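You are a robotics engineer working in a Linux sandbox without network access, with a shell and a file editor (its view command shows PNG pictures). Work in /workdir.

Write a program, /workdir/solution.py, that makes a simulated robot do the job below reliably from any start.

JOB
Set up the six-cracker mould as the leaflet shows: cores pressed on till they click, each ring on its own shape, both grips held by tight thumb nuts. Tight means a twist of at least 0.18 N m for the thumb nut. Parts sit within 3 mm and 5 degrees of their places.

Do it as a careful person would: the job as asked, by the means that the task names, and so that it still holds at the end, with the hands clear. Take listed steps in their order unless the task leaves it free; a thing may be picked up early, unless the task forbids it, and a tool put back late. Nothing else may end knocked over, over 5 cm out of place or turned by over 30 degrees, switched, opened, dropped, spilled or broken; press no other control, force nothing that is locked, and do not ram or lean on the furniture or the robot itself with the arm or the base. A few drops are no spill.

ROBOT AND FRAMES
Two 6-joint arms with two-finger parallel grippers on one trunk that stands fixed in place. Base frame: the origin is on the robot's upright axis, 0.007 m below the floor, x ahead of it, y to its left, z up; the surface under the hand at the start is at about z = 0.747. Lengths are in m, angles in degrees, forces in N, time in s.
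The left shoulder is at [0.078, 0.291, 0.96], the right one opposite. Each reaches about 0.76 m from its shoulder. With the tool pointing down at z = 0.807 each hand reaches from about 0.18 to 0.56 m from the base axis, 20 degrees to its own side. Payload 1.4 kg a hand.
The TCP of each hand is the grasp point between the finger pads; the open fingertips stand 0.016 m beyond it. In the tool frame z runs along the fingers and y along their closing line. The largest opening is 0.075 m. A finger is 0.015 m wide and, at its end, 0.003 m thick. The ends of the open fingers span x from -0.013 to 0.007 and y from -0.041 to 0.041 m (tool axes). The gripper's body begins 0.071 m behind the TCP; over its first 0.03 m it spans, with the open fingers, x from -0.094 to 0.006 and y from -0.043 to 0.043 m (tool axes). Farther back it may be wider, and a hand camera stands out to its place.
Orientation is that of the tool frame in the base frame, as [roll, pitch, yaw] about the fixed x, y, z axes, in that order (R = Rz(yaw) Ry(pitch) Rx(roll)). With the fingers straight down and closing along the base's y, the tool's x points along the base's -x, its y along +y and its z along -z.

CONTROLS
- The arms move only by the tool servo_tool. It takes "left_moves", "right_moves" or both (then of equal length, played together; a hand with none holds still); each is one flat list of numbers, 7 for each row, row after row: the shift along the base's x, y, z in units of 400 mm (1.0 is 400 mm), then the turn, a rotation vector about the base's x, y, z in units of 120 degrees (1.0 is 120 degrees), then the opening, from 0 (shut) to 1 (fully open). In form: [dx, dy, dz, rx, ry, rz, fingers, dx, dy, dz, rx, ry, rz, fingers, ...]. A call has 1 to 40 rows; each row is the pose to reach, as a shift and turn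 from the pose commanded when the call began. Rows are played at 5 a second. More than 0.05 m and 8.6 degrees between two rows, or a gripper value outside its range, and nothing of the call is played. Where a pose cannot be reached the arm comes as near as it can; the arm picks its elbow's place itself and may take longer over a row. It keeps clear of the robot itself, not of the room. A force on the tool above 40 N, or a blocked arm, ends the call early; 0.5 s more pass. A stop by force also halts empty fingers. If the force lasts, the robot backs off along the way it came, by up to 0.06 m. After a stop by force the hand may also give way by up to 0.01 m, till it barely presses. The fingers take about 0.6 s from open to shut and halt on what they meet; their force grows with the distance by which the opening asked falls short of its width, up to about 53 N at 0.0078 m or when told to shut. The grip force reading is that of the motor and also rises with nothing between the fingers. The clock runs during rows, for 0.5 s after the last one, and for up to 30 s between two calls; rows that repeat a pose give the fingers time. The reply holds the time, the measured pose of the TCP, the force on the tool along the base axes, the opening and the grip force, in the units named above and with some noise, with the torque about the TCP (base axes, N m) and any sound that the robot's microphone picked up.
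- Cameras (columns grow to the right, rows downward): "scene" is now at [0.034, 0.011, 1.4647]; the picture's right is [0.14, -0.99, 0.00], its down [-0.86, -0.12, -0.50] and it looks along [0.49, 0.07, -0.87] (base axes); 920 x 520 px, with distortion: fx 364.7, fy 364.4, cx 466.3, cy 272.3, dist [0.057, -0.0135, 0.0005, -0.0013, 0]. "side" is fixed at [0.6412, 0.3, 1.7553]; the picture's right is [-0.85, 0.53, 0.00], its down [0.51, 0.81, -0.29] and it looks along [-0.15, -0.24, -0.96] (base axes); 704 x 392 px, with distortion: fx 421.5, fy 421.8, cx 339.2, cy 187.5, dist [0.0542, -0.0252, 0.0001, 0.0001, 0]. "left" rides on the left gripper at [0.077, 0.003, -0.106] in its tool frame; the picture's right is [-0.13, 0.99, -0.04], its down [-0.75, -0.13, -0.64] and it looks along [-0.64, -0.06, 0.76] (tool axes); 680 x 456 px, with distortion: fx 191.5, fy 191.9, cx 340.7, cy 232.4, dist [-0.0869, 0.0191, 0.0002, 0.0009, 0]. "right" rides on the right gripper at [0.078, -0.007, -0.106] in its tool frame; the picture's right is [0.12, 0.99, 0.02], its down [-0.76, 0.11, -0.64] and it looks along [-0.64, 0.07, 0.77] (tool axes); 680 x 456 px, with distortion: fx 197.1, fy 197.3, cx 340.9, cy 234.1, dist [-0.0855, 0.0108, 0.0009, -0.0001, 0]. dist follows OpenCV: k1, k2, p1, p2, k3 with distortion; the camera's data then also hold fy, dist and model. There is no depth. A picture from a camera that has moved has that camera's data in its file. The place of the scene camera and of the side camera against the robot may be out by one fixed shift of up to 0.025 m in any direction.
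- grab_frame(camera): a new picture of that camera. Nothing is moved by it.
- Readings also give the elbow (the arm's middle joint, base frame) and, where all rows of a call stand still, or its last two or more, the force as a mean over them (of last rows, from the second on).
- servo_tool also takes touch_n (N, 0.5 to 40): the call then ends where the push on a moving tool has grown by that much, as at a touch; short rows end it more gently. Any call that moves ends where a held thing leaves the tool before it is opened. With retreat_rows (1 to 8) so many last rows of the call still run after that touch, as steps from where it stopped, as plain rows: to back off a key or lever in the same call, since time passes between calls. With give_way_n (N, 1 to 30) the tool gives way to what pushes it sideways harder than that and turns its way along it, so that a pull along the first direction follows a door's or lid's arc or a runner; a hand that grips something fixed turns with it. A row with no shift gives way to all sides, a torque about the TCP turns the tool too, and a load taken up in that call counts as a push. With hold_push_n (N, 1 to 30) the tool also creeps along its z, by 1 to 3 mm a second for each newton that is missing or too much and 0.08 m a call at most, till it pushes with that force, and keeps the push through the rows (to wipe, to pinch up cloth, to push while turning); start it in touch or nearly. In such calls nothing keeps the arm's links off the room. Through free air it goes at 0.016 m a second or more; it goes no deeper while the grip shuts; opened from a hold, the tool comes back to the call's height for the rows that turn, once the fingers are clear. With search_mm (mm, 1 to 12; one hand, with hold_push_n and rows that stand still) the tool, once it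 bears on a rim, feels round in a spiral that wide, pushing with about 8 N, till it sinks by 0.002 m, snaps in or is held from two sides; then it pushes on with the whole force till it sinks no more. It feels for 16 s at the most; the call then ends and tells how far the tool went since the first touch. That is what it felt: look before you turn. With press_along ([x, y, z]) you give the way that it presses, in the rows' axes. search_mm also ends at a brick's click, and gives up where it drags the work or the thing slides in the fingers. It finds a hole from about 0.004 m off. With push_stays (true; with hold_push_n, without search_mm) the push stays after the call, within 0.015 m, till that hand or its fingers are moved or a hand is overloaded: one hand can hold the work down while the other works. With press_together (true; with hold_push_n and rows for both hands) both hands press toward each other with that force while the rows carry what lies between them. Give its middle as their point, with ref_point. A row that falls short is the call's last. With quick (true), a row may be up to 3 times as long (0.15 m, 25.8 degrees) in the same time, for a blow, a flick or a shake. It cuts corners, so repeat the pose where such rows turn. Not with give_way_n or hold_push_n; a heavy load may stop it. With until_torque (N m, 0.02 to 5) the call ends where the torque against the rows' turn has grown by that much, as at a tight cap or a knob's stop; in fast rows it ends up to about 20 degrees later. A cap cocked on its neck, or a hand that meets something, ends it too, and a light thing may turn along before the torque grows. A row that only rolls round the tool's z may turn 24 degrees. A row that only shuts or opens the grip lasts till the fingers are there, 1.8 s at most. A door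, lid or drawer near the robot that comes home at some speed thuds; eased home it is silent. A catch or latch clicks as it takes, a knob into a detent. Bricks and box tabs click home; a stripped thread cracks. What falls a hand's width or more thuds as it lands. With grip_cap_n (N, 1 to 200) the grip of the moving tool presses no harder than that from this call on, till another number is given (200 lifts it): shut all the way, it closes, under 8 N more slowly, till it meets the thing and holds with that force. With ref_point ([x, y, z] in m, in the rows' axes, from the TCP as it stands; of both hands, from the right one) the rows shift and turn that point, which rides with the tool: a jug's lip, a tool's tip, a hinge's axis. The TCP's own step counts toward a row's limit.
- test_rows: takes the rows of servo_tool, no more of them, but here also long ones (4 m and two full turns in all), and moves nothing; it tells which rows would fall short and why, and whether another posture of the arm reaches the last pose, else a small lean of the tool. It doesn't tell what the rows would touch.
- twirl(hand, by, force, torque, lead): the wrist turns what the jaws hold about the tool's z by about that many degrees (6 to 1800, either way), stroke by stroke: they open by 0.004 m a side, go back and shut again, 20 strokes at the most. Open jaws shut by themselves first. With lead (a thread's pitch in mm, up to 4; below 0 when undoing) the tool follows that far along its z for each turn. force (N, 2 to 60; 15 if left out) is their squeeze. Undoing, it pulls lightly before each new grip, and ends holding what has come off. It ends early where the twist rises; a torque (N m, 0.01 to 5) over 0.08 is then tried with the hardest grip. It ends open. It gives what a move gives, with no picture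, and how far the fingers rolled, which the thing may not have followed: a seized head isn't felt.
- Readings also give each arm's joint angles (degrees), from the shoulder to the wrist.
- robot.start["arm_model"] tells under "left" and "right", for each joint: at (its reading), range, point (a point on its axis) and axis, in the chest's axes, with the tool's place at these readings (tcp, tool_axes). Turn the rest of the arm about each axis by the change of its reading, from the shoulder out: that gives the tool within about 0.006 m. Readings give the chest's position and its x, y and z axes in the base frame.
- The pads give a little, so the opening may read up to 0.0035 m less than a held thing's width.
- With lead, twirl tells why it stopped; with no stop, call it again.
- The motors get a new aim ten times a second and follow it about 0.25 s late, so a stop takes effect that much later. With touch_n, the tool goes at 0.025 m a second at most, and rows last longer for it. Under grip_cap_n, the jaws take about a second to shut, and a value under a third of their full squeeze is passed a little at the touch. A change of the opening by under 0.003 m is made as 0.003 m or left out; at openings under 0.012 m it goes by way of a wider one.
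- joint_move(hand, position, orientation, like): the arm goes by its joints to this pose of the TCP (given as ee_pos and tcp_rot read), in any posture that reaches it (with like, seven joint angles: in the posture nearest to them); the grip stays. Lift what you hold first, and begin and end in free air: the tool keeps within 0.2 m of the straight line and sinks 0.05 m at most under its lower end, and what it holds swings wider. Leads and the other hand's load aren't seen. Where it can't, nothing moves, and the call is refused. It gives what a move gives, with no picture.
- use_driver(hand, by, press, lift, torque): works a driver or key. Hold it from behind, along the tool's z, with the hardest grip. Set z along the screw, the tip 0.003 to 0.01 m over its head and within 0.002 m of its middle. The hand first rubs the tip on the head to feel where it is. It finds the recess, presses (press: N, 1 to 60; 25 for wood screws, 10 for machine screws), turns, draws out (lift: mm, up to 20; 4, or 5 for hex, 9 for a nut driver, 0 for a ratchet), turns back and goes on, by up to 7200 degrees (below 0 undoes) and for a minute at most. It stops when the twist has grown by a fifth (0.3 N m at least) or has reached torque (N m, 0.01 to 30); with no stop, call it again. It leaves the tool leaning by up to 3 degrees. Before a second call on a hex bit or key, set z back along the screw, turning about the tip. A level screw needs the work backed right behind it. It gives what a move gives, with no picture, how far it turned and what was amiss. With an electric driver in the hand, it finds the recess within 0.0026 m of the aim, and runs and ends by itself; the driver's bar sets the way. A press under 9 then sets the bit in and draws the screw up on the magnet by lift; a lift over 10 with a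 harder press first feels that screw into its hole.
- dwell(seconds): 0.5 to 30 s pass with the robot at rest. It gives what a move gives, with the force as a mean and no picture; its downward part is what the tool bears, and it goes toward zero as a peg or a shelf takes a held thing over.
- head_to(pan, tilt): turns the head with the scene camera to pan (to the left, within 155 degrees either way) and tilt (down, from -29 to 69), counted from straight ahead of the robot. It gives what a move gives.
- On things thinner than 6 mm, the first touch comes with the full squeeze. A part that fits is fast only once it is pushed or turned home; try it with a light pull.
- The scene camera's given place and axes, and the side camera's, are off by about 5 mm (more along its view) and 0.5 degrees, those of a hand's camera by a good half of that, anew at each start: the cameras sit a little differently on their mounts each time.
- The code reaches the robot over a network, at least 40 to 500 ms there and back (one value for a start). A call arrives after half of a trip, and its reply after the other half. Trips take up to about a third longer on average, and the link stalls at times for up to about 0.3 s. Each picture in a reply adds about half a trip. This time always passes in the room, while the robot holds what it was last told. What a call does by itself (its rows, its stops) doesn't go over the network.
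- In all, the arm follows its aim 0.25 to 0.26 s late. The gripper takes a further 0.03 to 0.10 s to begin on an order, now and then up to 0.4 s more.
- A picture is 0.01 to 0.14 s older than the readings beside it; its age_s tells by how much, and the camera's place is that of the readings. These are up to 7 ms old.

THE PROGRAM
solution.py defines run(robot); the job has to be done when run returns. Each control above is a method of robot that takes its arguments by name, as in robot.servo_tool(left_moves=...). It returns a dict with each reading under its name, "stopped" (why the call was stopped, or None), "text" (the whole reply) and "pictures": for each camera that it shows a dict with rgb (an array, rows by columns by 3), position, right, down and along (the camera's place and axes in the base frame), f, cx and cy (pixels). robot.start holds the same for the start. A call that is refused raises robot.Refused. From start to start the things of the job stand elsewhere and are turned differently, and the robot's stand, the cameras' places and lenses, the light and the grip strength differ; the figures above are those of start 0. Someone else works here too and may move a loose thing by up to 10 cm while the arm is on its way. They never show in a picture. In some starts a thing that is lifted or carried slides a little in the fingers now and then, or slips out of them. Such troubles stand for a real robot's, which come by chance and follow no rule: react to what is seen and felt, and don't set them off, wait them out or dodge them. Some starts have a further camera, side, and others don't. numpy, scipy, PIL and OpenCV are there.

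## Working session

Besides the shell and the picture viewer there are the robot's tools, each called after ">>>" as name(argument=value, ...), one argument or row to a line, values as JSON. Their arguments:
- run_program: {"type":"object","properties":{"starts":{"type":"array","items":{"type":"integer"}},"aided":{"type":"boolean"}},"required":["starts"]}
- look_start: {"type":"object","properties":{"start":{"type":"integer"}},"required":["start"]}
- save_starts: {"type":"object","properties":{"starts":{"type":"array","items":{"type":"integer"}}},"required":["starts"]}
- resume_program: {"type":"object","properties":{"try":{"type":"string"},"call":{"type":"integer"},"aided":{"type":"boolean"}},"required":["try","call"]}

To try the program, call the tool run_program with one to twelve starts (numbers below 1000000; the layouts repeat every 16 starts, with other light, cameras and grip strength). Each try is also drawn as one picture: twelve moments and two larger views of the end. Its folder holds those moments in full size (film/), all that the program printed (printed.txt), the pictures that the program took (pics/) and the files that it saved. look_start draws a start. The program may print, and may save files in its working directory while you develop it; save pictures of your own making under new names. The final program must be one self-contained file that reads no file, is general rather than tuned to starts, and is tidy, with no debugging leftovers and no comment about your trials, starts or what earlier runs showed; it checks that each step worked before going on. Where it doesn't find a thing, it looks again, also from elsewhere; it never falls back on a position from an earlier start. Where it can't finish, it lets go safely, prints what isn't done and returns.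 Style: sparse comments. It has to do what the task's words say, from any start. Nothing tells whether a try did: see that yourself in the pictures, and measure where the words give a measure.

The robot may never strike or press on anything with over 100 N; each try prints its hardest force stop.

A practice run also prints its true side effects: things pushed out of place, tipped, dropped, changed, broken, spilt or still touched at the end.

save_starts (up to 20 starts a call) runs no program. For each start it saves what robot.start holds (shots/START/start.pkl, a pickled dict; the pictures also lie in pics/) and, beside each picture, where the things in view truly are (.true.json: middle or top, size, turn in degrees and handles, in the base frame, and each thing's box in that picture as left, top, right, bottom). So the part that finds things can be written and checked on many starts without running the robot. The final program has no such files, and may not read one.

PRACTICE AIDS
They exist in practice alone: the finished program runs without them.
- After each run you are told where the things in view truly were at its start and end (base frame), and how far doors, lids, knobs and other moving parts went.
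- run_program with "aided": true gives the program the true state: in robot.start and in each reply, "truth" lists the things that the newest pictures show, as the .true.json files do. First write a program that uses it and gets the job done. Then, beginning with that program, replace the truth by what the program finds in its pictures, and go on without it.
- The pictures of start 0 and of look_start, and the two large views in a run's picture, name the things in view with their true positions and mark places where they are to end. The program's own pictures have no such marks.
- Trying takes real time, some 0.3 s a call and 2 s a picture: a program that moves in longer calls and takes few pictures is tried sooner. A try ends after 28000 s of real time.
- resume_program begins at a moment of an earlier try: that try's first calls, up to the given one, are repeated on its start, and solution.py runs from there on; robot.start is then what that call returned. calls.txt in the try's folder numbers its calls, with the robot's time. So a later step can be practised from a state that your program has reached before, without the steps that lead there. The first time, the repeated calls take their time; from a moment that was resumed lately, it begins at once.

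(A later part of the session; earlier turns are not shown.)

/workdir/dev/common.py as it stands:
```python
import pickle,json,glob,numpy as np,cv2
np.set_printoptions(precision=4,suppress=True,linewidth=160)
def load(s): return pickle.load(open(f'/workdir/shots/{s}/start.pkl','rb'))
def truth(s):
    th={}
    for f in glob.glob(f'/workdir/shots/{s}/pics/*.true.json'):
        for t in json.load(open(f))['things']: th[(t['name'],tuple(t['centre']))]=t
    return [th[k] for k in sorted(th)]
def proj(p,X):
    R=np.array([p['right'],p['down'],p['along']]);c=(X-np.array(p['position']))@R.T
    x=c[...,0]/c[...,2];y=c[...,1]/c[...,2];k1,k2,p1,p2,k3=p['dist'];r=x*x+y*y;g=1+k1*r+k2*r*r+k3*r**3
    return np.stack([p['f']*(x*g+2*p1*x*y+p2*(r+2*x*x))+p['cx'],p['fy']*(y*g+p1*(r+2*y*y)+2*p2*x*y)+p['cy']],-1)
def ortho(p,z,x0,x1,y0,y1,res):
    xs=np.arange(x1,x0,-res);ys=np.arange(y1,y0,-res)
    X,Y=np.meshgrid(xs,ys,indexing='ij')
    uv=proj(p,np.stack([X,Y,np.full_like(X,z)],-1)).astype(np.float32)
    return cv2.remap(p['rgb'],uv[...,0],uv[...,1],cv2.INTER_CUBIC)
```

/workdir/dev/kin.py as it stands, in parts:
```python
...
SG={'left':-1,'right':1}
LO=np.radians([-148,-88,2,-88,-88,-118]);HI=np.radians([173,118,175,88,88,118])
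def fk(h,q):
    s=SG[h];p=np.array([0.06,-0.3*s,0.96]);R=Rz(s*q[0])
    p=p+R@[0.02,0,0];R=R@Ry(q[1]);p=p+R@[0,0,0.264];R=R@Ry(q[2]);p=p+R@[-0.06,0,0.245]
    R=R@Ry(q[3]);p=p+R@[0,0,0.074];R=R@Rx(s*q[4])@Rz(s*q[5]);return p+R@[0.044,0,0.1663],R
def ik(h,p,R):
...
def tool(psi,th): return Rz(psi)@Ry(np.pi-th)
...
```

```bash
cd /workdir/dev; cat > o2.py <<'E'
from common import *
# rough plate pose from the side picture
res=0.002
for s in range(16):
    d=load(s);T=truth(s)
    z=np.median([t['foot_top_z'][0] for t in T]);k=[t['size'][0] for t in T if 'grip' in t['name']][0]/0.125
    im=ortho(d['pictures']['side'],z+0.014,0.2,0.9,-0.6,0.7,res).astype(np.float32)
    r,g,b=im[...,0],im[...,1],im[...,2];S=r+g+b+1
    pink=((r+b)/2-g)/S;green=(g-(r+b)/2)/S*(g>r);yel=(np.minimum(r,g)-b)/S
    F=[cv2.blur(np.clip(x,0,c)/c,(15,15)) for x,c in((green,.1),(pink,.08),(yel,.25))]
    best=(0,)
    for a in np.radians(np.arange(-60,60,1.)):
      for px,py in((.085*k,.085*k),):
        sc=0
        for (u,v,c) in((.5,1,0),(.5,0,1),(.5,-1,2),(-.5,1,2),(-.5,0,1),(-.5,-1,0)):
            dx=np.cos(a)*u*px*.94-np.sin(a)*v*py*.9;dy=np.sin(a)*u*px*.94+np.cos(a)*v*py*.9
            sc=sc+np.roll(F[c],(int(round(dx/res)),int(round(dy/res))),(0,1))
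        i=np.unravel_index(sc.argmax(),sc.shape)
        if sc[i]>best[0]: best=(sc[i],0.9-i[0]*res,0.7-i[1]*res,a)
    _,x,y,a=best
    out=[]
    for u,v in((.04,.077),(.04,0),(.04,-.077),(-.04,.077),(-.04,0),(-.04,-.077),(0,.14),(0,-.14)):
        X=x+k*(np.cos(a)*u-np.sin(a)*v);Y=y+k*(np.sin(a)*u+np.cos(a)*v)
        out.append(min(np.hypot(X-.06,Y-.3),np.hypot(X-.06,Y+.3)))
    rr=sorted(min(np.hypot(t['centre'][0]-.06,t['centre'][1]-yy) for yy in(.3,-.3)) for t in T if 'ring' in t['name'])
    print(s,'%.2f %.3f %.3f %5.1f k%.2f'%(best[0],x,y,np.degrees(a),k),np.round(out,3),np.round(rr[-3:],3))
E
python3 o2.py
```

```text
0 5.93 0.546 0.018 -13.0 k1.00 [0.584 0.6   0.559 0.505 0.524 0.498 0.538 0.489] [0.47  0.516 0.643]
1 5.98 0.664 0.064   6.0 k1.01 [0.655 0.685 0.714 0.579 0.613 0.638 0.597 0.658] [0.591 0.668 0.707]
2 5.95 0.494 0.434  38.0 k1.10 [0.475 0.495 0.529 0.388 0.414 0.453 0.425 0.529] [0.484 0.56  0.63 ]
3 5.51 0.616 0.066   7.0 k0.96 [0.606 0.637 0.672 0.535 0.57  0.6   0.549 0.618] [0.529 0.542 0.637]
4 5.58 0.540 0.046 -11.0 k1.02 [0.566 0.582 0.569 0.485 0.504 0.507 0.52  0.497] [0.488 0.538 0.558]
5 5.85 0.680 0.058  -1.0 k1.05 [0.683 0.705 0.716 0.601 0.626 0.64  0.63  0.653] [0.601 0.689 0.704]
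6 5.55 0.654 0.036   6.0 k1.01 [0.652 0.685 0.694 0.578 0.615 0.617 0.592 0.639] [0.582 0.636 0.677]
7 5.64 0.640 0.042   5.0 k1.06 [0.639 0.672 0.683 0.561 0.598 0.603 0.578 0.624] [0.538 0.625 0.692]
8 5.69 0.678 -0.136  -5.0 k1.01 [0.706 0.677 0.657 0.634 0.602 0.578 0.696 0.606] [0.635 0.641 0.708]
9 5.40 0.626 -0.022  -3.0 k1.10 [0.66  0.669 0.635 0.576 0.592 0.553 0.598 0.571] [0.554 0.617 0.624]
10 5.79 0.644 -0.086  -7.0 k1.00 [0.695 0.658 0.628 0.628 0.587 0.554 0.65  0.572] [0.588 0.649 0.725]
11 5.96 0.642 0.150  14.0 k0.99 [0.606 0.636 0.674 0.532 0.566 0.609 0.549 0.678] [0.621 0.625 0.702]
12 5.67 0.626 -0.132  -9.0 k0.98 [0.661 0.626 0.599 0.594 0.555 0.525 0.658 0.545] [0.583 0.622 0.683]
13 5.51 0.572 -0.258  -6.0 k1.08 [0.576 0.556 0.548 0.495 0.471 0.462 0.562 0.508] [0.586 0.601 0.692]
14 5.84 0.650 0.094   5.0 k1.06 [0.637 0.664 0.699 0.556 0.587 0.627 0.58  0.651] [0.643 0.689 0.75 ]
15 5.64 0.684 0.014   2.0 k1.05 [0.694 0.724 0.709 0.615 0.649 0.629 0.634 0.651] [0.608 0.707 0.708]
```

```bash
cd /workdir/dev; cat > rob.py <<'E'
import numpy as np,pickle
from kin import *
np.set_printoptions(precision=4,suppress=True,linewidth=160)
class Rob:
    def __init__(s,robot):
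        s.r=robot;s.last=robot.start;s.n=0;s.log=[]
        s.open={h:min(1,s.last[h+'_finger_gap']/0.075) for h in SG}
    def call(s,name,**k):
        r=getattr(s.r,name)(**k);s.n+=1
        if 'left_ee_pos' in r: s.last=r
        s.log.append((s.n,name,k,{a:b for a,b in r.items() if a!='pictures'}))
        return r
    def save(s): pickle.dump(s.log,open('log.pkl','wb'))
    def pose(s,h): return np.array(s.last[h+'_ee_pos']),Ro.from_euler('xyz',s.last[h+'_tcp_rot'],degrees=True).as_matrix()
    def q(s,h):
        q=np.radians(np.delete(s.last[h+'_joint angles'],2));q[4]-=np.pi/2;return q
    def shift(s,h,d,rv=(0,0,0),g=None,step=0.03,astep=8,hold=0,**k):
        d=np.array(d,float);rv=np.array(rv,float)
        if g is not None: s.open[h]=g
        n=int(max(1,np.ceil(np.linalg.norm(d)/step),np.ceil(np.degrees(np.linalg.norm(rv))/astep)))
        rows=[]
        for t in list(np.arange(1,n+1)/n)+[1]*hold: rows+=list(d*t/0.4)+list(np.degrees(rv)*t/120)+[s.open[h]]
        return s.call('servo_tool',**{h+'_moves':[float(x) for x in rows]},**k)
    def go(s,h,p,R,it=1,verbose=False,**k):
        for i in range(it):
            p0,R0=s.pose(h)
            r=s.shift(h,np.array(p)-p0,Ro.from_matrix(R@R0.T).as_rotvec(),**k)
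            p0,R0=s.pose(h)
            if verbose: print('  go',h,'err mm',(p0-p)*1e3,'deg',np.degrees(Ro.from_matrix(R0@R.T).as_rotvec()),r[h+'_contact_force'],r['stopped'])
        return r
    def pic(s,c):
        p=s.call('grab_frame',camera=c)['pictures'][c];print('pic',s.n,c);return p
def bearing(h,p): return np.arctan2(p[1]+0.3*SG[h],p[0]-0.06)
E
cd ..; cat > solution.py <<'E'
import sys; sys.path.insert(0,'/workdir/dev')
from rob import *
def run(robot):
    b=Rob(robot);rad=np.radians
    b.go('right',[0.25,-0.40,0.98],tool(0,0))
    h='left'
    # cores from close
    b.go(h,[0.33,0.09,0.86],tool(rad(-30),0),it=2,verbose=True);b.pic(h)
    b.go(h,[0.33,0.09,0.815],tool(rad(-30),0),it=2,verbose=True);b.pic(h)
    b.go(h,[0.33,0.09,0.86],tool(rad(-30),0))
    # plate
    P=np.array([0.546,0.018,0.83]);a=bearing(h,P)
    b.go(h,P+[0,0,0.05],tool(a,rad(30)),it=3,verbose=True);b.pic(h)
    b.go(h,P,tool(a,rad(30)),it=3,verbose=True);b.pic(h)
    b.go(h,P,tool(a,rad(45)),it=3,verbose=True);b.pic(h)
    b.go(h,P+[0.04,0,-0.02],tool(a,rad(45)),it=3,verbose=True,g=0.25);b.pic(h);b.pic('scene');b.pic('side')
    b.go(h,P+[0.04,0,0.02],tool(a,rad(45)),g=0);b.pic(h)
    # push the plate from its left end
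    y=rad(-13);ey=np.array([-np.sin(y),np.cos(y),0]);Q=np.array([0.546,0.018,0.83])+ey*0.19+np.array([np.cos(y),np.sin(y),0])*-0.045
    b.go(h,Q,tool(rad(-13),rad(20)),it=2,verbose=True)
    r=b.shift(h,[0,0,-0.08],touch_n=5,step=0.005);print(r['text'][:400])
    b.shift(h,[0,0,0.005]);b.pic(h)
    for i in range(6):
        r=b.shift(h,-ey*0.012,step=0.004);print(r[h+'_ee_pos'],r[h+'_contact_force'],r['stopped'])
    b.pic(h);b.pic('side')
    b.shift(h,ey*0.03);b.shift(h,[0,0,0.08]);b.pic('side')
    b.save()
E
```

```text
(no output)
```

>>> run_program(
  starts=[0],
  aided=true,
)

```text
start 0: the program ran to its end; ended at 41 s after 44 calls; force stops 0; side effects: none; picture: runs/004_start0/film.png
truly, at the start (base frame, m): round ring middle [0.702, 0.274, 0.761], turned -53.0 degrees; six-sided ring middle [0.529, 0.263, 0.765], turned -44.0 degrees; square ring middle [0.452, 0.314, 0.765], turned -28.0 degrees; round ring middle [0.447, -0.223, 0.765], turned -37.0 degrees; six-sided ring middle [0.354, -0.178, 0.765], turned 37.0 degrees; square ring middle [0.57, -0.22, 0.765], turned -106.0 degrees; wooden grip middle [0.429, 0.158, 0.765], turned 63.0 degrees; wooden grip middle [0.37, -0.025, 0.765], turned 86.0 degrees; mould core middle [0.393, 0.211, 0.764], turned 46.0 degrees; mould core middle [0.292, 0.14, 0.755], turned -129.0 degrees; mould core middle [0.332, 0.107, 0.768], turned 144.0 degrees; mould core middle [0.322, 0.064, 0.764], turned 60.0 degrees; mould core middle [0.316, -0.01, 0.764], turned 74.0 degrees; mould core middle [0.319, -0.083, 0.764], turned -97.0 degrees; thumb nut middle [0.322, 0.266, 0.754], turned -180.0 degrees; thumb nut middle [0.277, -0.143, 0.763], turned 152.0 degrees
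truly, at the end (base frame, m): round ring middle [0.702, 0.274, 0.761], turned -53.0 degrees; six-sided ring middle [0.529, 0.263, 0.765], turned -44.0 degrees; square ring middle [0.452, 0.314, 0.765], turned -28.0 degrees; round ring middle [0.447, -0.223, 0.765], turned -37.0 degrees; six-sided ring middle [0.354, -0.178, 0.765], turned 37.0 degrees; square ring middle [0.57, -0.22, 0.765], turned -106.0 degrees; wooden grip middle [0.429, 0.158, 0.765], turned 63.0 degrees; wooden grip middle [0.37, -0.025, 0.765], turned 86.0 degrees; mould core middle [0.394, 0.212, 0.764], turned 53.0 degrees; mould core middle [0.292, 0.14, 0.755], turned -129.0 degrees; mould core middle [0.332, 0.107, 0.768], turned 144.0 degrees; mould core middle [0.323, 0.065, 0.764], turned 51.0 degrees; mould core middle [0.317, -0.008, 0.764], turned 61.0 degrees; mould core middle [0.319, -0.085, 0.764], turned -82.0 degrees; thumb nut middle [0.322, 0.266, 0.754], turned -180.0 degrees; thumb nut middle [0.277, -0.143, 0.763], turned 152.0 degrees
  go left err mm [-2.5  2.5  0.1] deg [-0.037   0.1365  0.3001] [-5.1, 4.7, 0.6] None
  go left err mm [ 1.9 -1.8  0.2] deg [-0.2362 -0.2102  0.1997] [-3.6, 3.7, 0.0] None
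pic 4 left
  go left err mm [ 2.  -3.1  3.5] deg [-0.2368 -0.2096 -0.1003] [-1.5, 1.3, 1.5] None
  go left err mm [-0.7  0.6 -1.1] deg [-0.   0.  -0.1] [0.2, -0.4, 0.6] None
pic 7 left
  go left err mm [ 0.1 -0.3  8.9] deg [-0.2748 -0.6495  0.3748] [-9.9, 5.4, -1.6] None
  go left err mm [ 0.8 -0.4  1.8] deg [ 0.0736 -0.3897  0.075 ] [-1.3, 1.7, 1.0] None
  go left err mm [-0.4 -1.4 -1.6] deg [-0.0244  0.13   -0.3256] [-5.9, 2.3, -0.7] None
pic 12 left
  go left err mm [ 2.1 -1.4  2.9] deg [-0.201  -0.3458 -0.0757] [1.5, -1.4, 1.1] None
  go left err mm [-0.2  0.3 -1.9] deg [-0.0248  0.13   -0.0256] [-0.6, 1.1, 1.1] None
  go left err mm [-0.2  0.5 -1.9] deg [-0.0248  0.13   -0.0256] [-3.2, 1.4, -0.1] None
pic 16 left
  go left err mm [-1.3  1.2 -9.2] deg [0.7643 1.1752 0.0942] [5.9, -3.7, -2.1] None
  go left err mm [-0.2  0.8 -0.8] deg [0.1616 0.1375 0.0949] [3.7, -1.8, -1.6] None
  go left err mm [-0.9 -0.1 -1.4] deg [ 0.0719 -0.1575  0.0659] [3.8, -3.4, -0.9] None
pic 20 left
  go left err mm [ 1.1 -3.6 14. ] deg [-1.0313 -1.3675  0.009 ] [0.1, 1.1, 0.6] None
  go left err mm [ 0.8 -0.4 -1. ] deg [-0.0612  0.0355 -0.0464] [-8.7, 4.1, 1.2] None
  go left err mm [ 0.6 -0.4 -0.5] deg [-0.0612  0.0355 -0.0464] [-0.2, -0.4, 0.4] None
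pic 24 left
pic 25 scene
pic 26 side
pic 28 left
  go left err mm [ 1.606  -3.4531  8.    ] deg [-0.4988 -0.9112 -0.1051] [3.4, -0.5, -1.8] None
  go left err mm [ 0.006  -0.7531  7.1   ] deg [ 0.1613 -0.5506  0.0038] [-0.8, 0.6, 0.6] None
t: 30.1
left_ee_pos: [0.5482, 0.2136, 0.7754]
left_tcp_rot: [179.7, 20.9, 166.8]
left_contact_force: [-0.7, 0.4, -0.3]
left_torque: [-0.02, 0.01, 0.02]
left_finger_gap: 0.0
left_gripper_force: 41.0
left_joint angles: [10.0, 50.8, 0.0, 79.0, 29.3, 89.2, -2.9]
left_elbow: [0.2811, 0.2611, 1.1269]
right_ee_pos: [0.2487, -0.4004, 0.9799]
right_tcp_rot: [-179.7, -0.2, 180.0]
right_contact_force: [0.4, 
pic 33 left
[0.5471, 0.2071, 0.7759] [0.7, 1.2, -0.3] None
[0.5446, 0.1952, 0.776] [1.3, -1.5, -0.5] None
[0.5419, 0.1836, 0.7761] [2.5, -0.1, -1.1] None
[0.5416, 0.1823, 0.7766] [0.3, 2.9, -0.6] None
[0.5413, 0.1811, 0.7767] [-3.4, 5.9, -1.0] None
[0.5409, 0.1801, 0.7773] [-1.3, 7.5, -0.9] None
pic 40 left
pic 41 side
pic 44 side
```

```bash
cd /workdir; cat > dev/tile.py <<'E'
import cv2,sys,glob,numpy as np
# tile.py run cols [x0 y0 x1 y1 k] -- ids
a=sys.argv[1:];i=a.index('--');run=glob.glob(f'/workdir/runs/{int(a[0]):03d}_*')[0];cols=int(a[1]);o=a[2:i];ims=[]
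for n in a[i+1:]:
    f=sorted(glob.glob(f'{run}/pics/{int(n):03d}_*.png'))[0] if n.isdigit() else sorted(glob.glob(f'{run}/{n}*'))[0]
    im=cv2.imread(f)
    if o: im=cv2.resize(im[int(o[1]):int(o[3]),int(o[0]):int(o[2])],None,fx=float(o[4]),fy=float(o[4]),interpolation=cv2.INTER_CUBIC)
    cv2.putText(im,n,(4,18),0,0.6,(0,255,0),2);ims.append(im)
H=max(i.shape[0] for i in ims);W=max(i.shape[1] for i in ims)
ims=[np.pad(i,((0,H-i.shape[0]),(0,W-i.shape[1]),(0,0))) for i in ims]
while len(ims)%cols: ims.append(np.zeros((H,W,3),np.uint8))
cv2.imwrite('/workdir/dev/t.png',np.vstack([np.hstack(ims[j:j+cols]) for j in range(0,len(ims),cols)]))
E
python3 dev/tile.py 4 2 -- 7 12 16 20 24 40
```

```text
Traceback (most recent call last):
  File "/workdir/dev/tile.py", line 5, in <module>
    f=sorted(glob.glob(f'{run}/pics/{int(n):03d}_*.png'))[0] if n.isdigit() else sorted(glob.glob(f'{run}/{n}*'))[0]
      ~~~~~~~~~~~~~~~~~~~~~~~~~~~~~~~~~~~~~~~~~~~~~~~~~~~^^^
IndexError: list index out of range
```

View /workdir/dev/t.png

```text
The path /workdir/dev/t.png does not exist. Please provide a valid path.
```

```bash
cd /workdir; ls runs/004_start0/pics | grep png | tr '\n' ' '; ls runs/004_start0; grep grab runs/004_start0/calls.txt | tr '\n' ';'
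```

```text
000_left.png 000_right.png 000_scene.png 000_side.png 005_left.png 008_left.png 014_left.png 018_left.png 023_left.png 028_left.png 029_scene.png 030_side.png 032_left.png 038_left.png 046_left.png 047_side.png 050_side.png calls.txt
film
film.png
log.pkl
pics
printed.txt
solution.py
4 5.6 s grab_frame;7 7.5 s grab_frame;12 12.6 s grab_frame;16 15.4 s grab_frame;20 18.2 s grab_frame;24 21.9 s grab_frame;25 22.0 s grab_frame;26 22.2 s grab_frame;28 23.5 s grab_frame;33 31.0 s grab_frame;40 38.4 s grab_frame;41 38.6 s grab_frame;44 41.0 s grab_frame;
```

```bash
cd /workdir; cat >> dev/common.py <<'E'
import os
def rundir(r): return glob.glob(f'/workdir/runs/{int(r):03d}_*')[0]
def picmap(r):
    run=rundir(r);fs=[f for f in sorted(glob.glob(run+'/pics/*.png'),key=lambda f:int(os.path.basename(f).split('_')[0])) if not os.path.basename(f).startswith('000')]
    ns=[int(l.split()[0]) for l in open(run+'/calls.txt') if 'grab_frame' in l]
    return dict(zip(ns[len(ns)-len(fs):],fs))
def getpic(r,n):
    f=picmap(r)[int(n)];p=json.load(open(f[:-4]+'.json'));p['rgb']=cv2.imread(f)[...,::-1].copy()
    for k in('position','right','down','along','dist'): p[k]=np.array(p[k],float)
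    p['cam']=f[:-4].split('_')[-1]
    return p
E
sed -i 's#^import cv2,sys,glob,numpy as np#import sys; sys.path.insert(0,"/workdir/dev")\nfrom common import *#; s#f=sorted(glob.glob(f.{run}/pics/{int(n):03d}_\*.png.))\[0\] if#f=picmap(a[0])[int(n)] if#' dev/tile.py; python3 dev/tile.py 4 2 -- 7 12 16 20 24 40
```

```text
(no output)
```

View /workdir/dev/t.png

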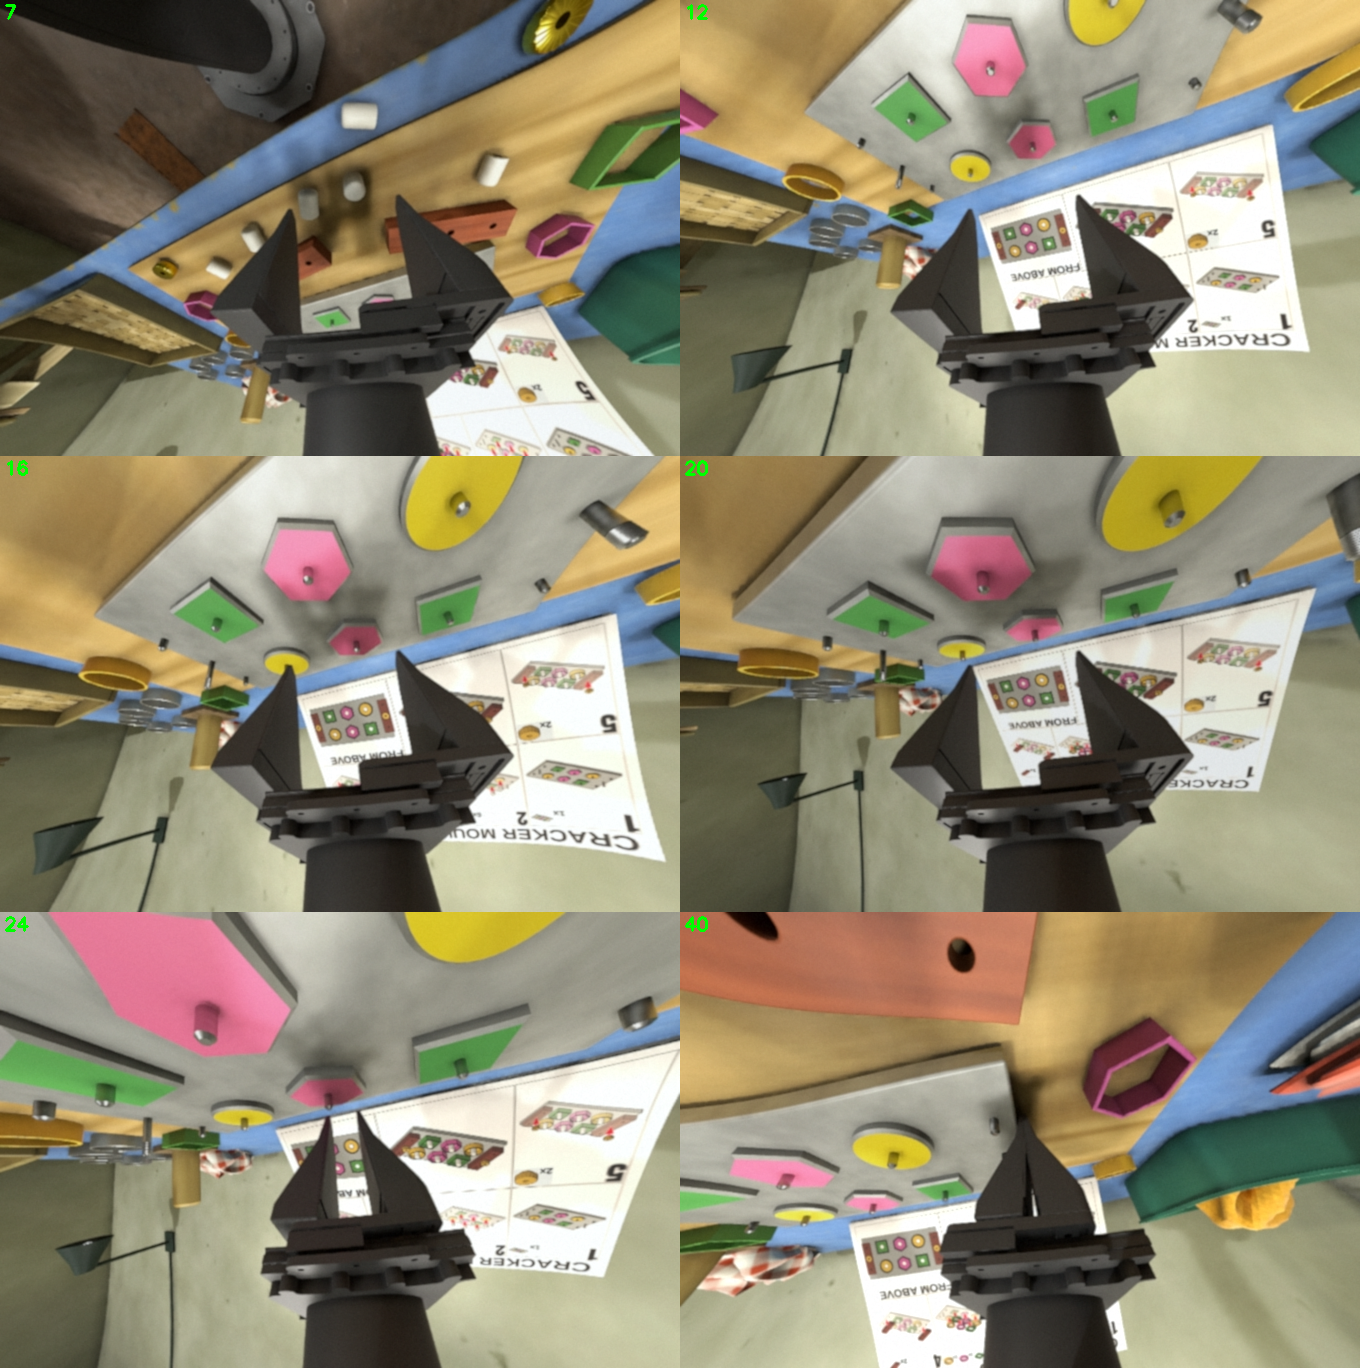

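```bash
cd /workdir; cat > solution.py <<'E'
import sys; sys.path.insert(0,'/workdir/dev')
from rob import *
def brief(r,h):
    L=[l for l in r['text'].split('\n') if not l.startswith(('right' if h=='left' else 'left','chest','head',h+'_elbow',h+' joints'))]
    print(' | '.join(L).replace(h+'_',''),'STOP',r['stopped'])
def run(robot):
    b=Rob(robot);rad=np.radians;h='left'
    y=rad(-13);ey=np.array([-np.sin(y),np.cos(y),0])
    b.pic('side')
    for f in (10,20,30):
        r=b.shift(h,[0,0,0],hold=25,hold_push_n=f,press_along=list(-ey));brief(r,h)
        b.pic(h)
    b.pic('side')
    r=b.shift(h,[0,0,0],hold=2);brief(r,h)
    r=b.shift(h,ey*0.03);brief(r,h)
    b.save()
E
```

```text
(no output)
```

>>> resume_program(
  try="runs/004_start0",
  call=37,
)

```text
start 0: the program ran to its end; ended at 56 s after 10 calls; force stops 0; side effects: tin ring0 was pushed out of place; tin ring1 was pushed out of place; cloth tray was pushed out of place; gm plate is still touched; picture: runs/005_start0/film.png
truly, at the start (base frame, m): round ring middle [0.702, 0.274, 0.761], turned -53.0 degrees; six-sided ring middle [0.529, 0.263, 0.765], turned -44.0 degrees; square ring middle [0.452, 0.314, 0.765], turned -28.0 degrees; round ring middle [0.447, -0.223, 0.765], turned -37.0 degrees; six-sided ring middle [0.354, -0.178, 0.765], turned 37.0 degrees; square ring middle [0.57, -0.22, 0.765], turned -106.0 degrees; wooden grip middle [0.429, 0.158, 0.765], turned 63.0 degrees; wooden grip middle [0.37, -0.025, 0.765], turned 86.0 degrees; mould core middle [0.393, 0.211, 0.764], turned 46.0 degrees; mould core middle [0.292, 0.14, 0.755], turned -129.0 degrees; mould core middle [0.332, 0.107, 0.768], turned 144.0 degrees; mould core middle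 [0.322, 0.064, 0.764], turned 60.0 degrees; mould core middle [0.316, -0.01, 0.764], turned 74.0 degrees; mould core middle [0.319, -0.083, 0.764], turned -97.0 degrees; thumb nut middle [0.322, 0.266, 0.754], turned -180.0 degrees; thumb nut middle [0.277, -0.143, 0.763], turned 152.0 degrees
truly, at the end (base frame, m): round ring middle [0.704, 0.251, 0.756], turned -7.0 degrees; six-sided ring middle [0.513, 0.145, 0.765], turned -46.0 degrees; square ring middle [0.438, 0.198, 0.765], turned -30.0 degrees; round ring middle [0.418, -0.333, 0.765], turned -39.0 degrees; six-sided ring middle [0.324, -0.291, 0.765], turned 36.0 degrees; square ring middle [0.539, -0.307, 0.765], turned -65.0 degrees; wooden grip middle [0.409, 0.042, 0.765], turned 61.0 degrees; wooden grip middle [0.345, -0.138, 0.765], turned 85.0 degrees; mould core middle [0.396, 0.122, 0.764], turned -128.0 degrees; mould core middle [0.292, 0.14, 0.755], turned -129.0 degrees; mould core middle [0.311, -0.005, 0.768], turned 142.0 degrees; mould core middle [0.299, -0.05, 0.764], turned -130.0 degrees; mould core middle [0.309, -0.091, 0.764], turned -120.0 degrees; mould core middle [0.29, -0.164, 0.764], turned -84.0 degrees; thumb nut middle [0.322, 0.266, 0.754], turned -180.0 degrees; thumb nut middle [0.249, -0.253, 0.763], turned 150.0 degrees
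pic 1 side
t: 41.9 | ee_pos: [0.5403, 0.1783, 0.7783] | tcp_rot: [171.2, 21.0, 167.4] | contact_force: [0.0, 11.6, -2.5] | mean force: [-1.67, 8.4, -1.55] | torque: [0.03, -0.12, -0.07] | finger_gap: 0.0 | gripper_force: 40.8 | joint angles: [17.3, 51.2, 0.0, 77.9, 30.6, 100.4, 4.5] STOP None
pic 3 left
t: 47.9 | ee_pos: [0.5243, 0.1216, 0.7867] | tcp_rot: [165.0, 19.9, 166.3] | contact_force: [-2.3, 12.5, 2.8] | mean force: [-4.39, 15.07, 1.68] | torque: [0.29, -0.14, -0.01] | finger_gap: 0.0 | gripper_force: 40.5 | joint angles: [26.2, 54.5, 0.0, 70.0, 39.2, 108.9, 12.4] STOP None
pic 5 left
t: 53.8 | ee_pos: [0.5086, 0.0347, 0.789] | tcp_rot: [166.4, 20.3, 165.6] | contact_force: [-1.5, 10.9, 5.4] | mean force: [-4.23, 14.91, 3.25] | torque: [0.33, -0.05, 0.02] | finger_gap: 0.0 | gripper_force: 40.6 | joint angles: [35.2, 62.8, 0.0, 53.0, 49.9, 109.9, 20.8] STOP None
pic 7 left
pic 8 side
t: 55.3 | ee_pos: [0.5086, 0.0347, 0.789] | tcp_rot: [166.4, 20.3, 165.6] | contact_force: [-1.2, 11.4, 4.0] | mean force: [-2.07, 11.17, 3.84] | torque: [0.34, -0.06, 0.01] | finger_gap: 0.0 | gripper_force: 40.9 | joint angles: [35.2, 62.8, 0.0, 53.0, 49.9, 109.9, 20.8] STOP None
t: 56.3 | ee_pos: [0.5097, 0.0374, 0.7895] | tcp_rot: [170.8, 20.8, 166.2] | contact_force: [6.6, -0.5, 4.2] | torque: [0.26, 0.02, 0.09] | finger_gap: 0.0 | gripper_force: 40.3 | joint angles: [33.7, 59.5, 0.0, 59.1, 44.8, 105.6, 19.2] STOP None
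```

```bash
cd /workdir; cat runs/005_start0/calls.txt | tail -12; ls runs/005_start0/pics | tr '\n' ' '; python3 dev/tile.py 5 2 -- 38 45 42 44
```

```text
36 34.7 s servo_tool
37 35.9 s servo_tool
38 36.0 s grab_frame
39 41.9 s servo_tool
40 42.0 s grab_frame
41 47.9 s servo_tool
42 48.0 s grab_frame
43 53.8 s servo_tool
44 53.9 s grab_frame
45 54.1 s grab_frame
46 55.3 s servo_tool
47 56.3 s servo_tool
045_side.json 045_side.png 048_left.json 048_left.png 051_left.json 051_left.png 054_left.json 054_left.png 055_side.json 055_side.png 
```

View /workdir/dev/t.png

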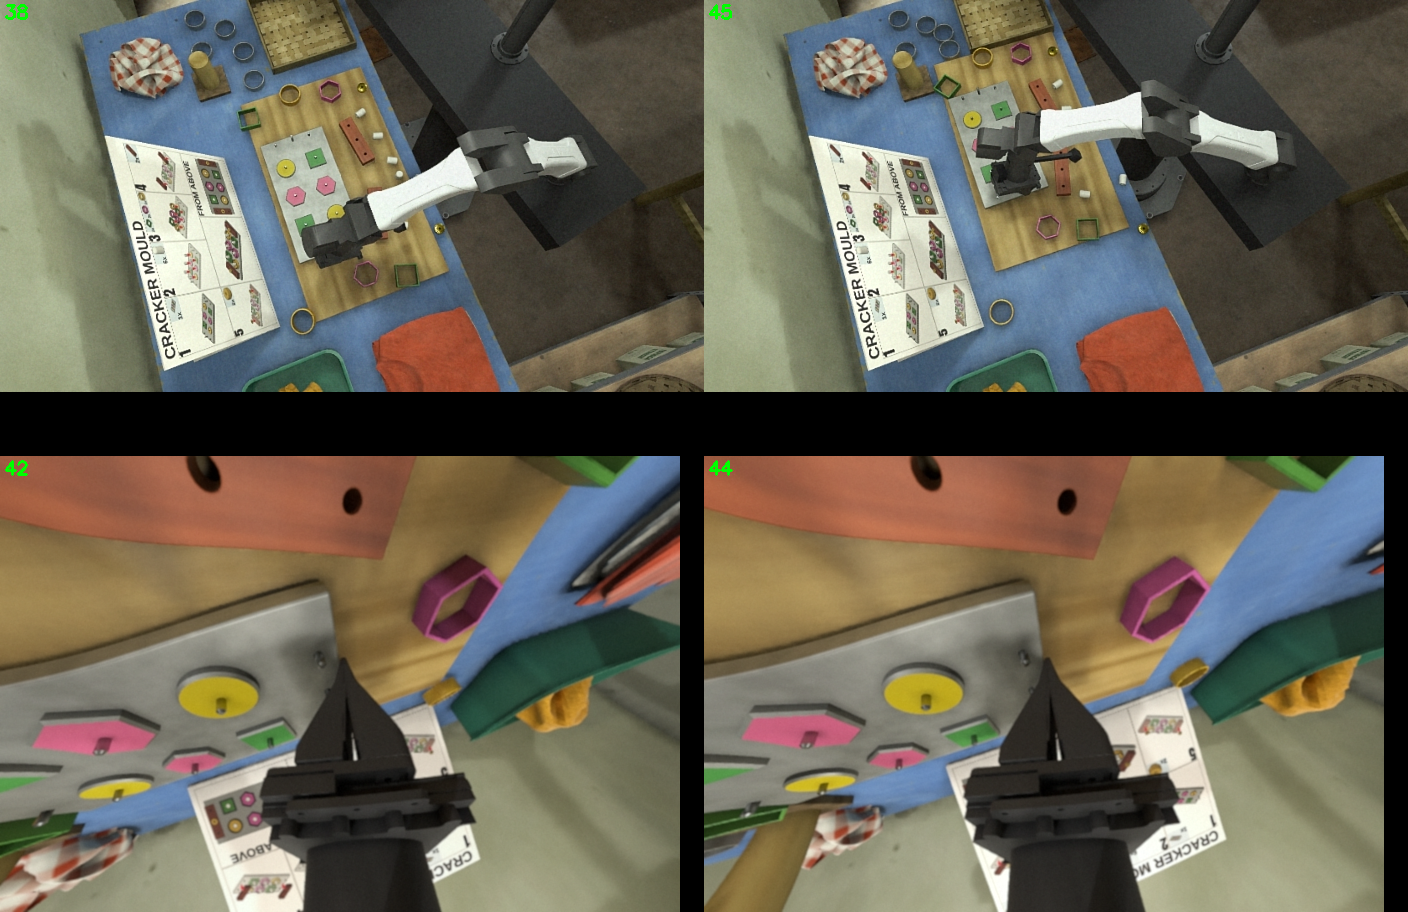

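```bash
cd /workdir
cat > solution.py <<'E'
import sys; sys.path.insert(0,'/workdir/dev')
from rob import *
def run(robot):
    b=Rob(robot);rad=np.radians;rng=np.random.default_rng(0)
    cmd={};rec=[]
    def jm(h,p,R):
        b.call('joint_move',hand=h,position=[float(x) for x in p],orientation=[float(x) for x in Ro.from_matrix(R).as_euler('xyz',degrees=True)])
        cmd[h]=(np.array(p),R);rec.append((b.n,h,'jm',ik(h,*cmd[h]),b.q(h),b.last[h+'_contact_force'],b.last[h+'_torque'],b.pose(h)))
    def mv(tg,hold=0):
        n=1;D={}
        for h,(p,R) in tg.items():
            d=p-cmd[h][0];rv=Ro.from_matrix(R@cmd[h][1].T).as_rotvec();D[h]=(d,rv)
            n=int(max(n,np.ceil(np.linalg.norm(d)/0.03),np.ceil(np.degrees(np.linalg.norm(rv))/8)))
        k={}
        for h,(d,rv) in D.items():
            k[h+'_moves']=[float(x) for t in list(np.arange(1,n+1)/n)+[1]*hold for x in list(d*t/.4)+list(np.degrees(rv)*t/120)+[1]]
        r=b.call('servo_tool',**k)
        if r['stopped']: print(r['stopped'])
        for h in tg:
            cmd[h]=tg[h];rec.append((b.n,h,'mv',ik(h,*cmd[h]),b.q(h),r[h+'_contact_force'],r[h+'_torque'],b.pose(h)))
    for h in SG: jm(h,[0.58,-0.3*SG[h],0.93],tool(0,rad(25)))
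    q={h:ik(h,*cmd[h]) for h in SG}
    for sgn in (1,-1,1):
        for i in range(10):
            for h in SG: q[h]=q[h]+sgn*rad(0.3)
            mv({h:fk(h,q[h]) for h in SG})
    mv({h:fk(h,q[h]) for h in SG},hold=10)
    for i in range(16):
        for h in SG: q[h]=q[h]+rad(rng.choice([-1,1],6)*rng.choice([0.5,1,2,4]))*np.array([1,.5,.5,1,1,1])
        mv({h:fk(h,q[h]) for h in SG})
    for h in SG:
        o='left' if h=='right' else 'right'
        jm(o,[0.25,-0.42*SG[o],0.98],tool(0,0))
        for i in range(16):
            while True:
                P=np.array([0.546,0.018,0.86])+rng.uniform(-1,1,3)*[0.07,0.1,0.035]
                R=tool(bearing(h,P)+rad(rng.uniform(-50,50)),rad(rng.uniform(0,42)))
                qq=ik(h,P,R)
                if qq is not None and (qq>LO+.1).all() and (qq<HI-.1).all() and qq[2]>.6: break
            mv({h:(P,R)},hold=1);b.pic(h)
    b.save();pickle.dump(rec,open('rec.pkl','wb'))
E
sed -i "s/;print('pic',s.n,c);return p/;p['n']=s.n;return p/" dev/rob.py
```

```text
(no output)
```

>>> run_program(
  starts=[0,16],
)

```text
start 0: the program ran to its end; ended at 117 s after 115 calls; force stops 0; side effects: none; picture: runs/006_start0/film.png
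truly, at the start (base frame, m): round ring middle [0.702, 0.274, 0.761], turned -53.0 degrees; six-sided ring middle [0.529, 0.263, 0.765], turned -44.0 degrees; square ring middle [0.452, 0.314, 0.765], turned -28.0 degrees; round ring middle [0.447, -0.223, 0.765], turned -37.0 degrees; six-sided ring middle [0.354, -0.178, 0.765], turned 37.0 degrees; square ring middle [0.57, -0.22, 0.765], turned -106.0 degrees; wooden grip middle [0.429, 0.158, 0.765], turned 63.0 degrees; wooden grip middle [0.37, -0.025, 0.765], turned 86.0 degrees; mould core middle [0.393, 0.211, 0.764], turned 46.0 degrees; mould core middle [0.292, 0.14, 0.755], turned -129.0 degrees; mould core middle [0.332, 0.107, 0.768], turned 144.0 degrees; mould core middle [0.322, 0.064, 0.764], turned 60.0 degrees; mould core middle [0.316, -0.01, 0.764], turned 74.0 degrees; mould core middle [0.319, -0.083, 0.764], turned -97.0 degrees; thumb nut middle [0.322, 0.266, 0.754], turned -180.0 degrees; thumb nut middle [0.277, -0.143, 0.763], turned 152.0 degrees
truly, at the end (base frame, m): round ring middle [0.702, 0.274, 0.761], turned -53.0 degrees; six-sided ring middle [0.529, 0.263, 0.765], turned -44.0 degrees; square ring middle [0.452, 0.314, 0.765], turned -28.0 degrees; round ring middle [0.447, -0.223, 0.765], turned -37.0 degrees; six-sided ring middle [0.354, -0.178, 0.765], turned 37.0 degrees; square ring middle [0.57, -0.22, 0.765], turned -106.0 degrees; wooden grip middle [0.429, 0.158, 0.765], turned 63.0 degrees; wooden grip middle [0.37, -0.025, 0.765], turned 86.0 degrees; mould core middle [0.393, 0.211, 0.764], turned 46.0 degrees; mould core middle [0.292, 0.14, 0.755], turned -129.0 degrees; mould core middle [0.332, 0.107, 0.768], turned 144.0 degrees; mould core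 middle [0.322, 0.064, 0.764], turned 60.0 degrees; mould core middle [0.316, -0.01, 0.764], turned 74.0 degrees; mould core middle [0.319, -0.083, 0.764], turned -97.0 degrees; thumb nut middle [0.322, 0.266, 0.754], turned -180.0 degrees; thumb nut middle [0.277, -0.143, 0.763], turned 152.0 degrees

start 16: the program ran to its end; ended at 114 s after 115 calls; force stops 0; side effects: none; picture: runs/006_start16/film.png
truly, at the start (base frame, m): round ring middle [0.702, 0.274, 0.761], turned -53.0 degrees; six-sided ring middle [0.529, 0.263, 0.765], turned -44.0 degrees; square ring middle [0.452, 0.314, 0.765], turned -28.0 degrees; round ring middle [0.447, -0.223, 0.765], turned -37.0 degrees; six-sided ring middle [0.354, -0.178, 0.765], turned 37.0 degrees; square ring middle [0.57, -0.22, 0.765], turned -106.0 degrees; wooden grip middle [0.429, 0.158, 0.765], turned 63.0 degrees; wooden grip middle [0.37, -0.025, 0.765], turned 86.0 degrees; mould core middle [0.393, 0.211, 0.764], turned 46.0 degrees; mould core middle [0.292, 0.14, 0.755], turned -129.0 degrees; mould core middle [0.332, 0.107, 0.768], turned 144.0 degrees; mould core middle [0.322, 0.064, 0.764], turned 60.0 degrees; mould core middle [0.316, -0.01, 0.764], turned 74.0 degrees; mould core middle [0.319, -0.083, 0.764], turned -97.0 degrees; thumb nut middle [0.322, 0.266, 0.754], turned -180.0 degrees; thumb nut middle [0.277, -0.143, 0.763], turned 152.0 degrees
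truly, at the end (base frame, m): round ring middle [0.702, 0.274, 0.761], turned -53.0 degrees; six-sided ring middle [0.529, 0.263, 0.765], turned -44.0 degrees; square ring middle [0.452, 0.314, 0.765], turned -28.0 degrees; round ring middle [0.447, -0.223, 0.765], turned -37.0 degrees; six-sided ring middle [0.354, -0.178, 0.765], turned 37.0 degrees; square ring middle [0.57, -0.22, 0.765], turned -106.0 degrees; wooden grip middle [0.429, 0.158, 0.765], turned 63.0 degrees; wooden grip middle [0.37, -0.025, 0.765], turned 86.0 degrees; mould core middle [0.393, 0.211, 0.764], turned 46.0 degrees; mould core middle [0.292, 0.14, 0.755], turned -129.0 degrees; mould core middle [0.332, 0.107, 0.768], turned 144.0 degrees; mould core middle [0.322, 0.064, 0.764], turned 60.0 degrees; mould core middle [0.316, -0.01, 0.764], turned 74.0 degrees; mould core middle [0.319, -0.083, 0.764], turned -97.0 degrees; thumb nut middle [0.322, 0.266, 0.754], turned -180.0 degrees; thumb nut middle [0.277, -0.143, 0.763], turned 152.0 degrees
```

```bash
cd /workdir; ls -la --time-style=full-iso runs/00[67]*/solution.py runs/00[67]*/log.pkl
```

```text
-rw-r--r-- 1 agent agent 187191 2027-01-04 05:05:48.442062153 +0000 runs/006_start0/log.pkl
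-rw-r--r-- 1 agent agent   2119 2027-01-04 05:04:23.229106752 +0000 runs/006_start0/solution.py
-rw-r--r-- 1 agent agent 187322 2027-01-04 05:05:48.077262375 +0000 runs/006_start16/log.pkl
-rw-r--r-- 1 agent agent   2119 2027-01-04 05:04:24.838916877 +0000 runs/006_start16/solution.py
```

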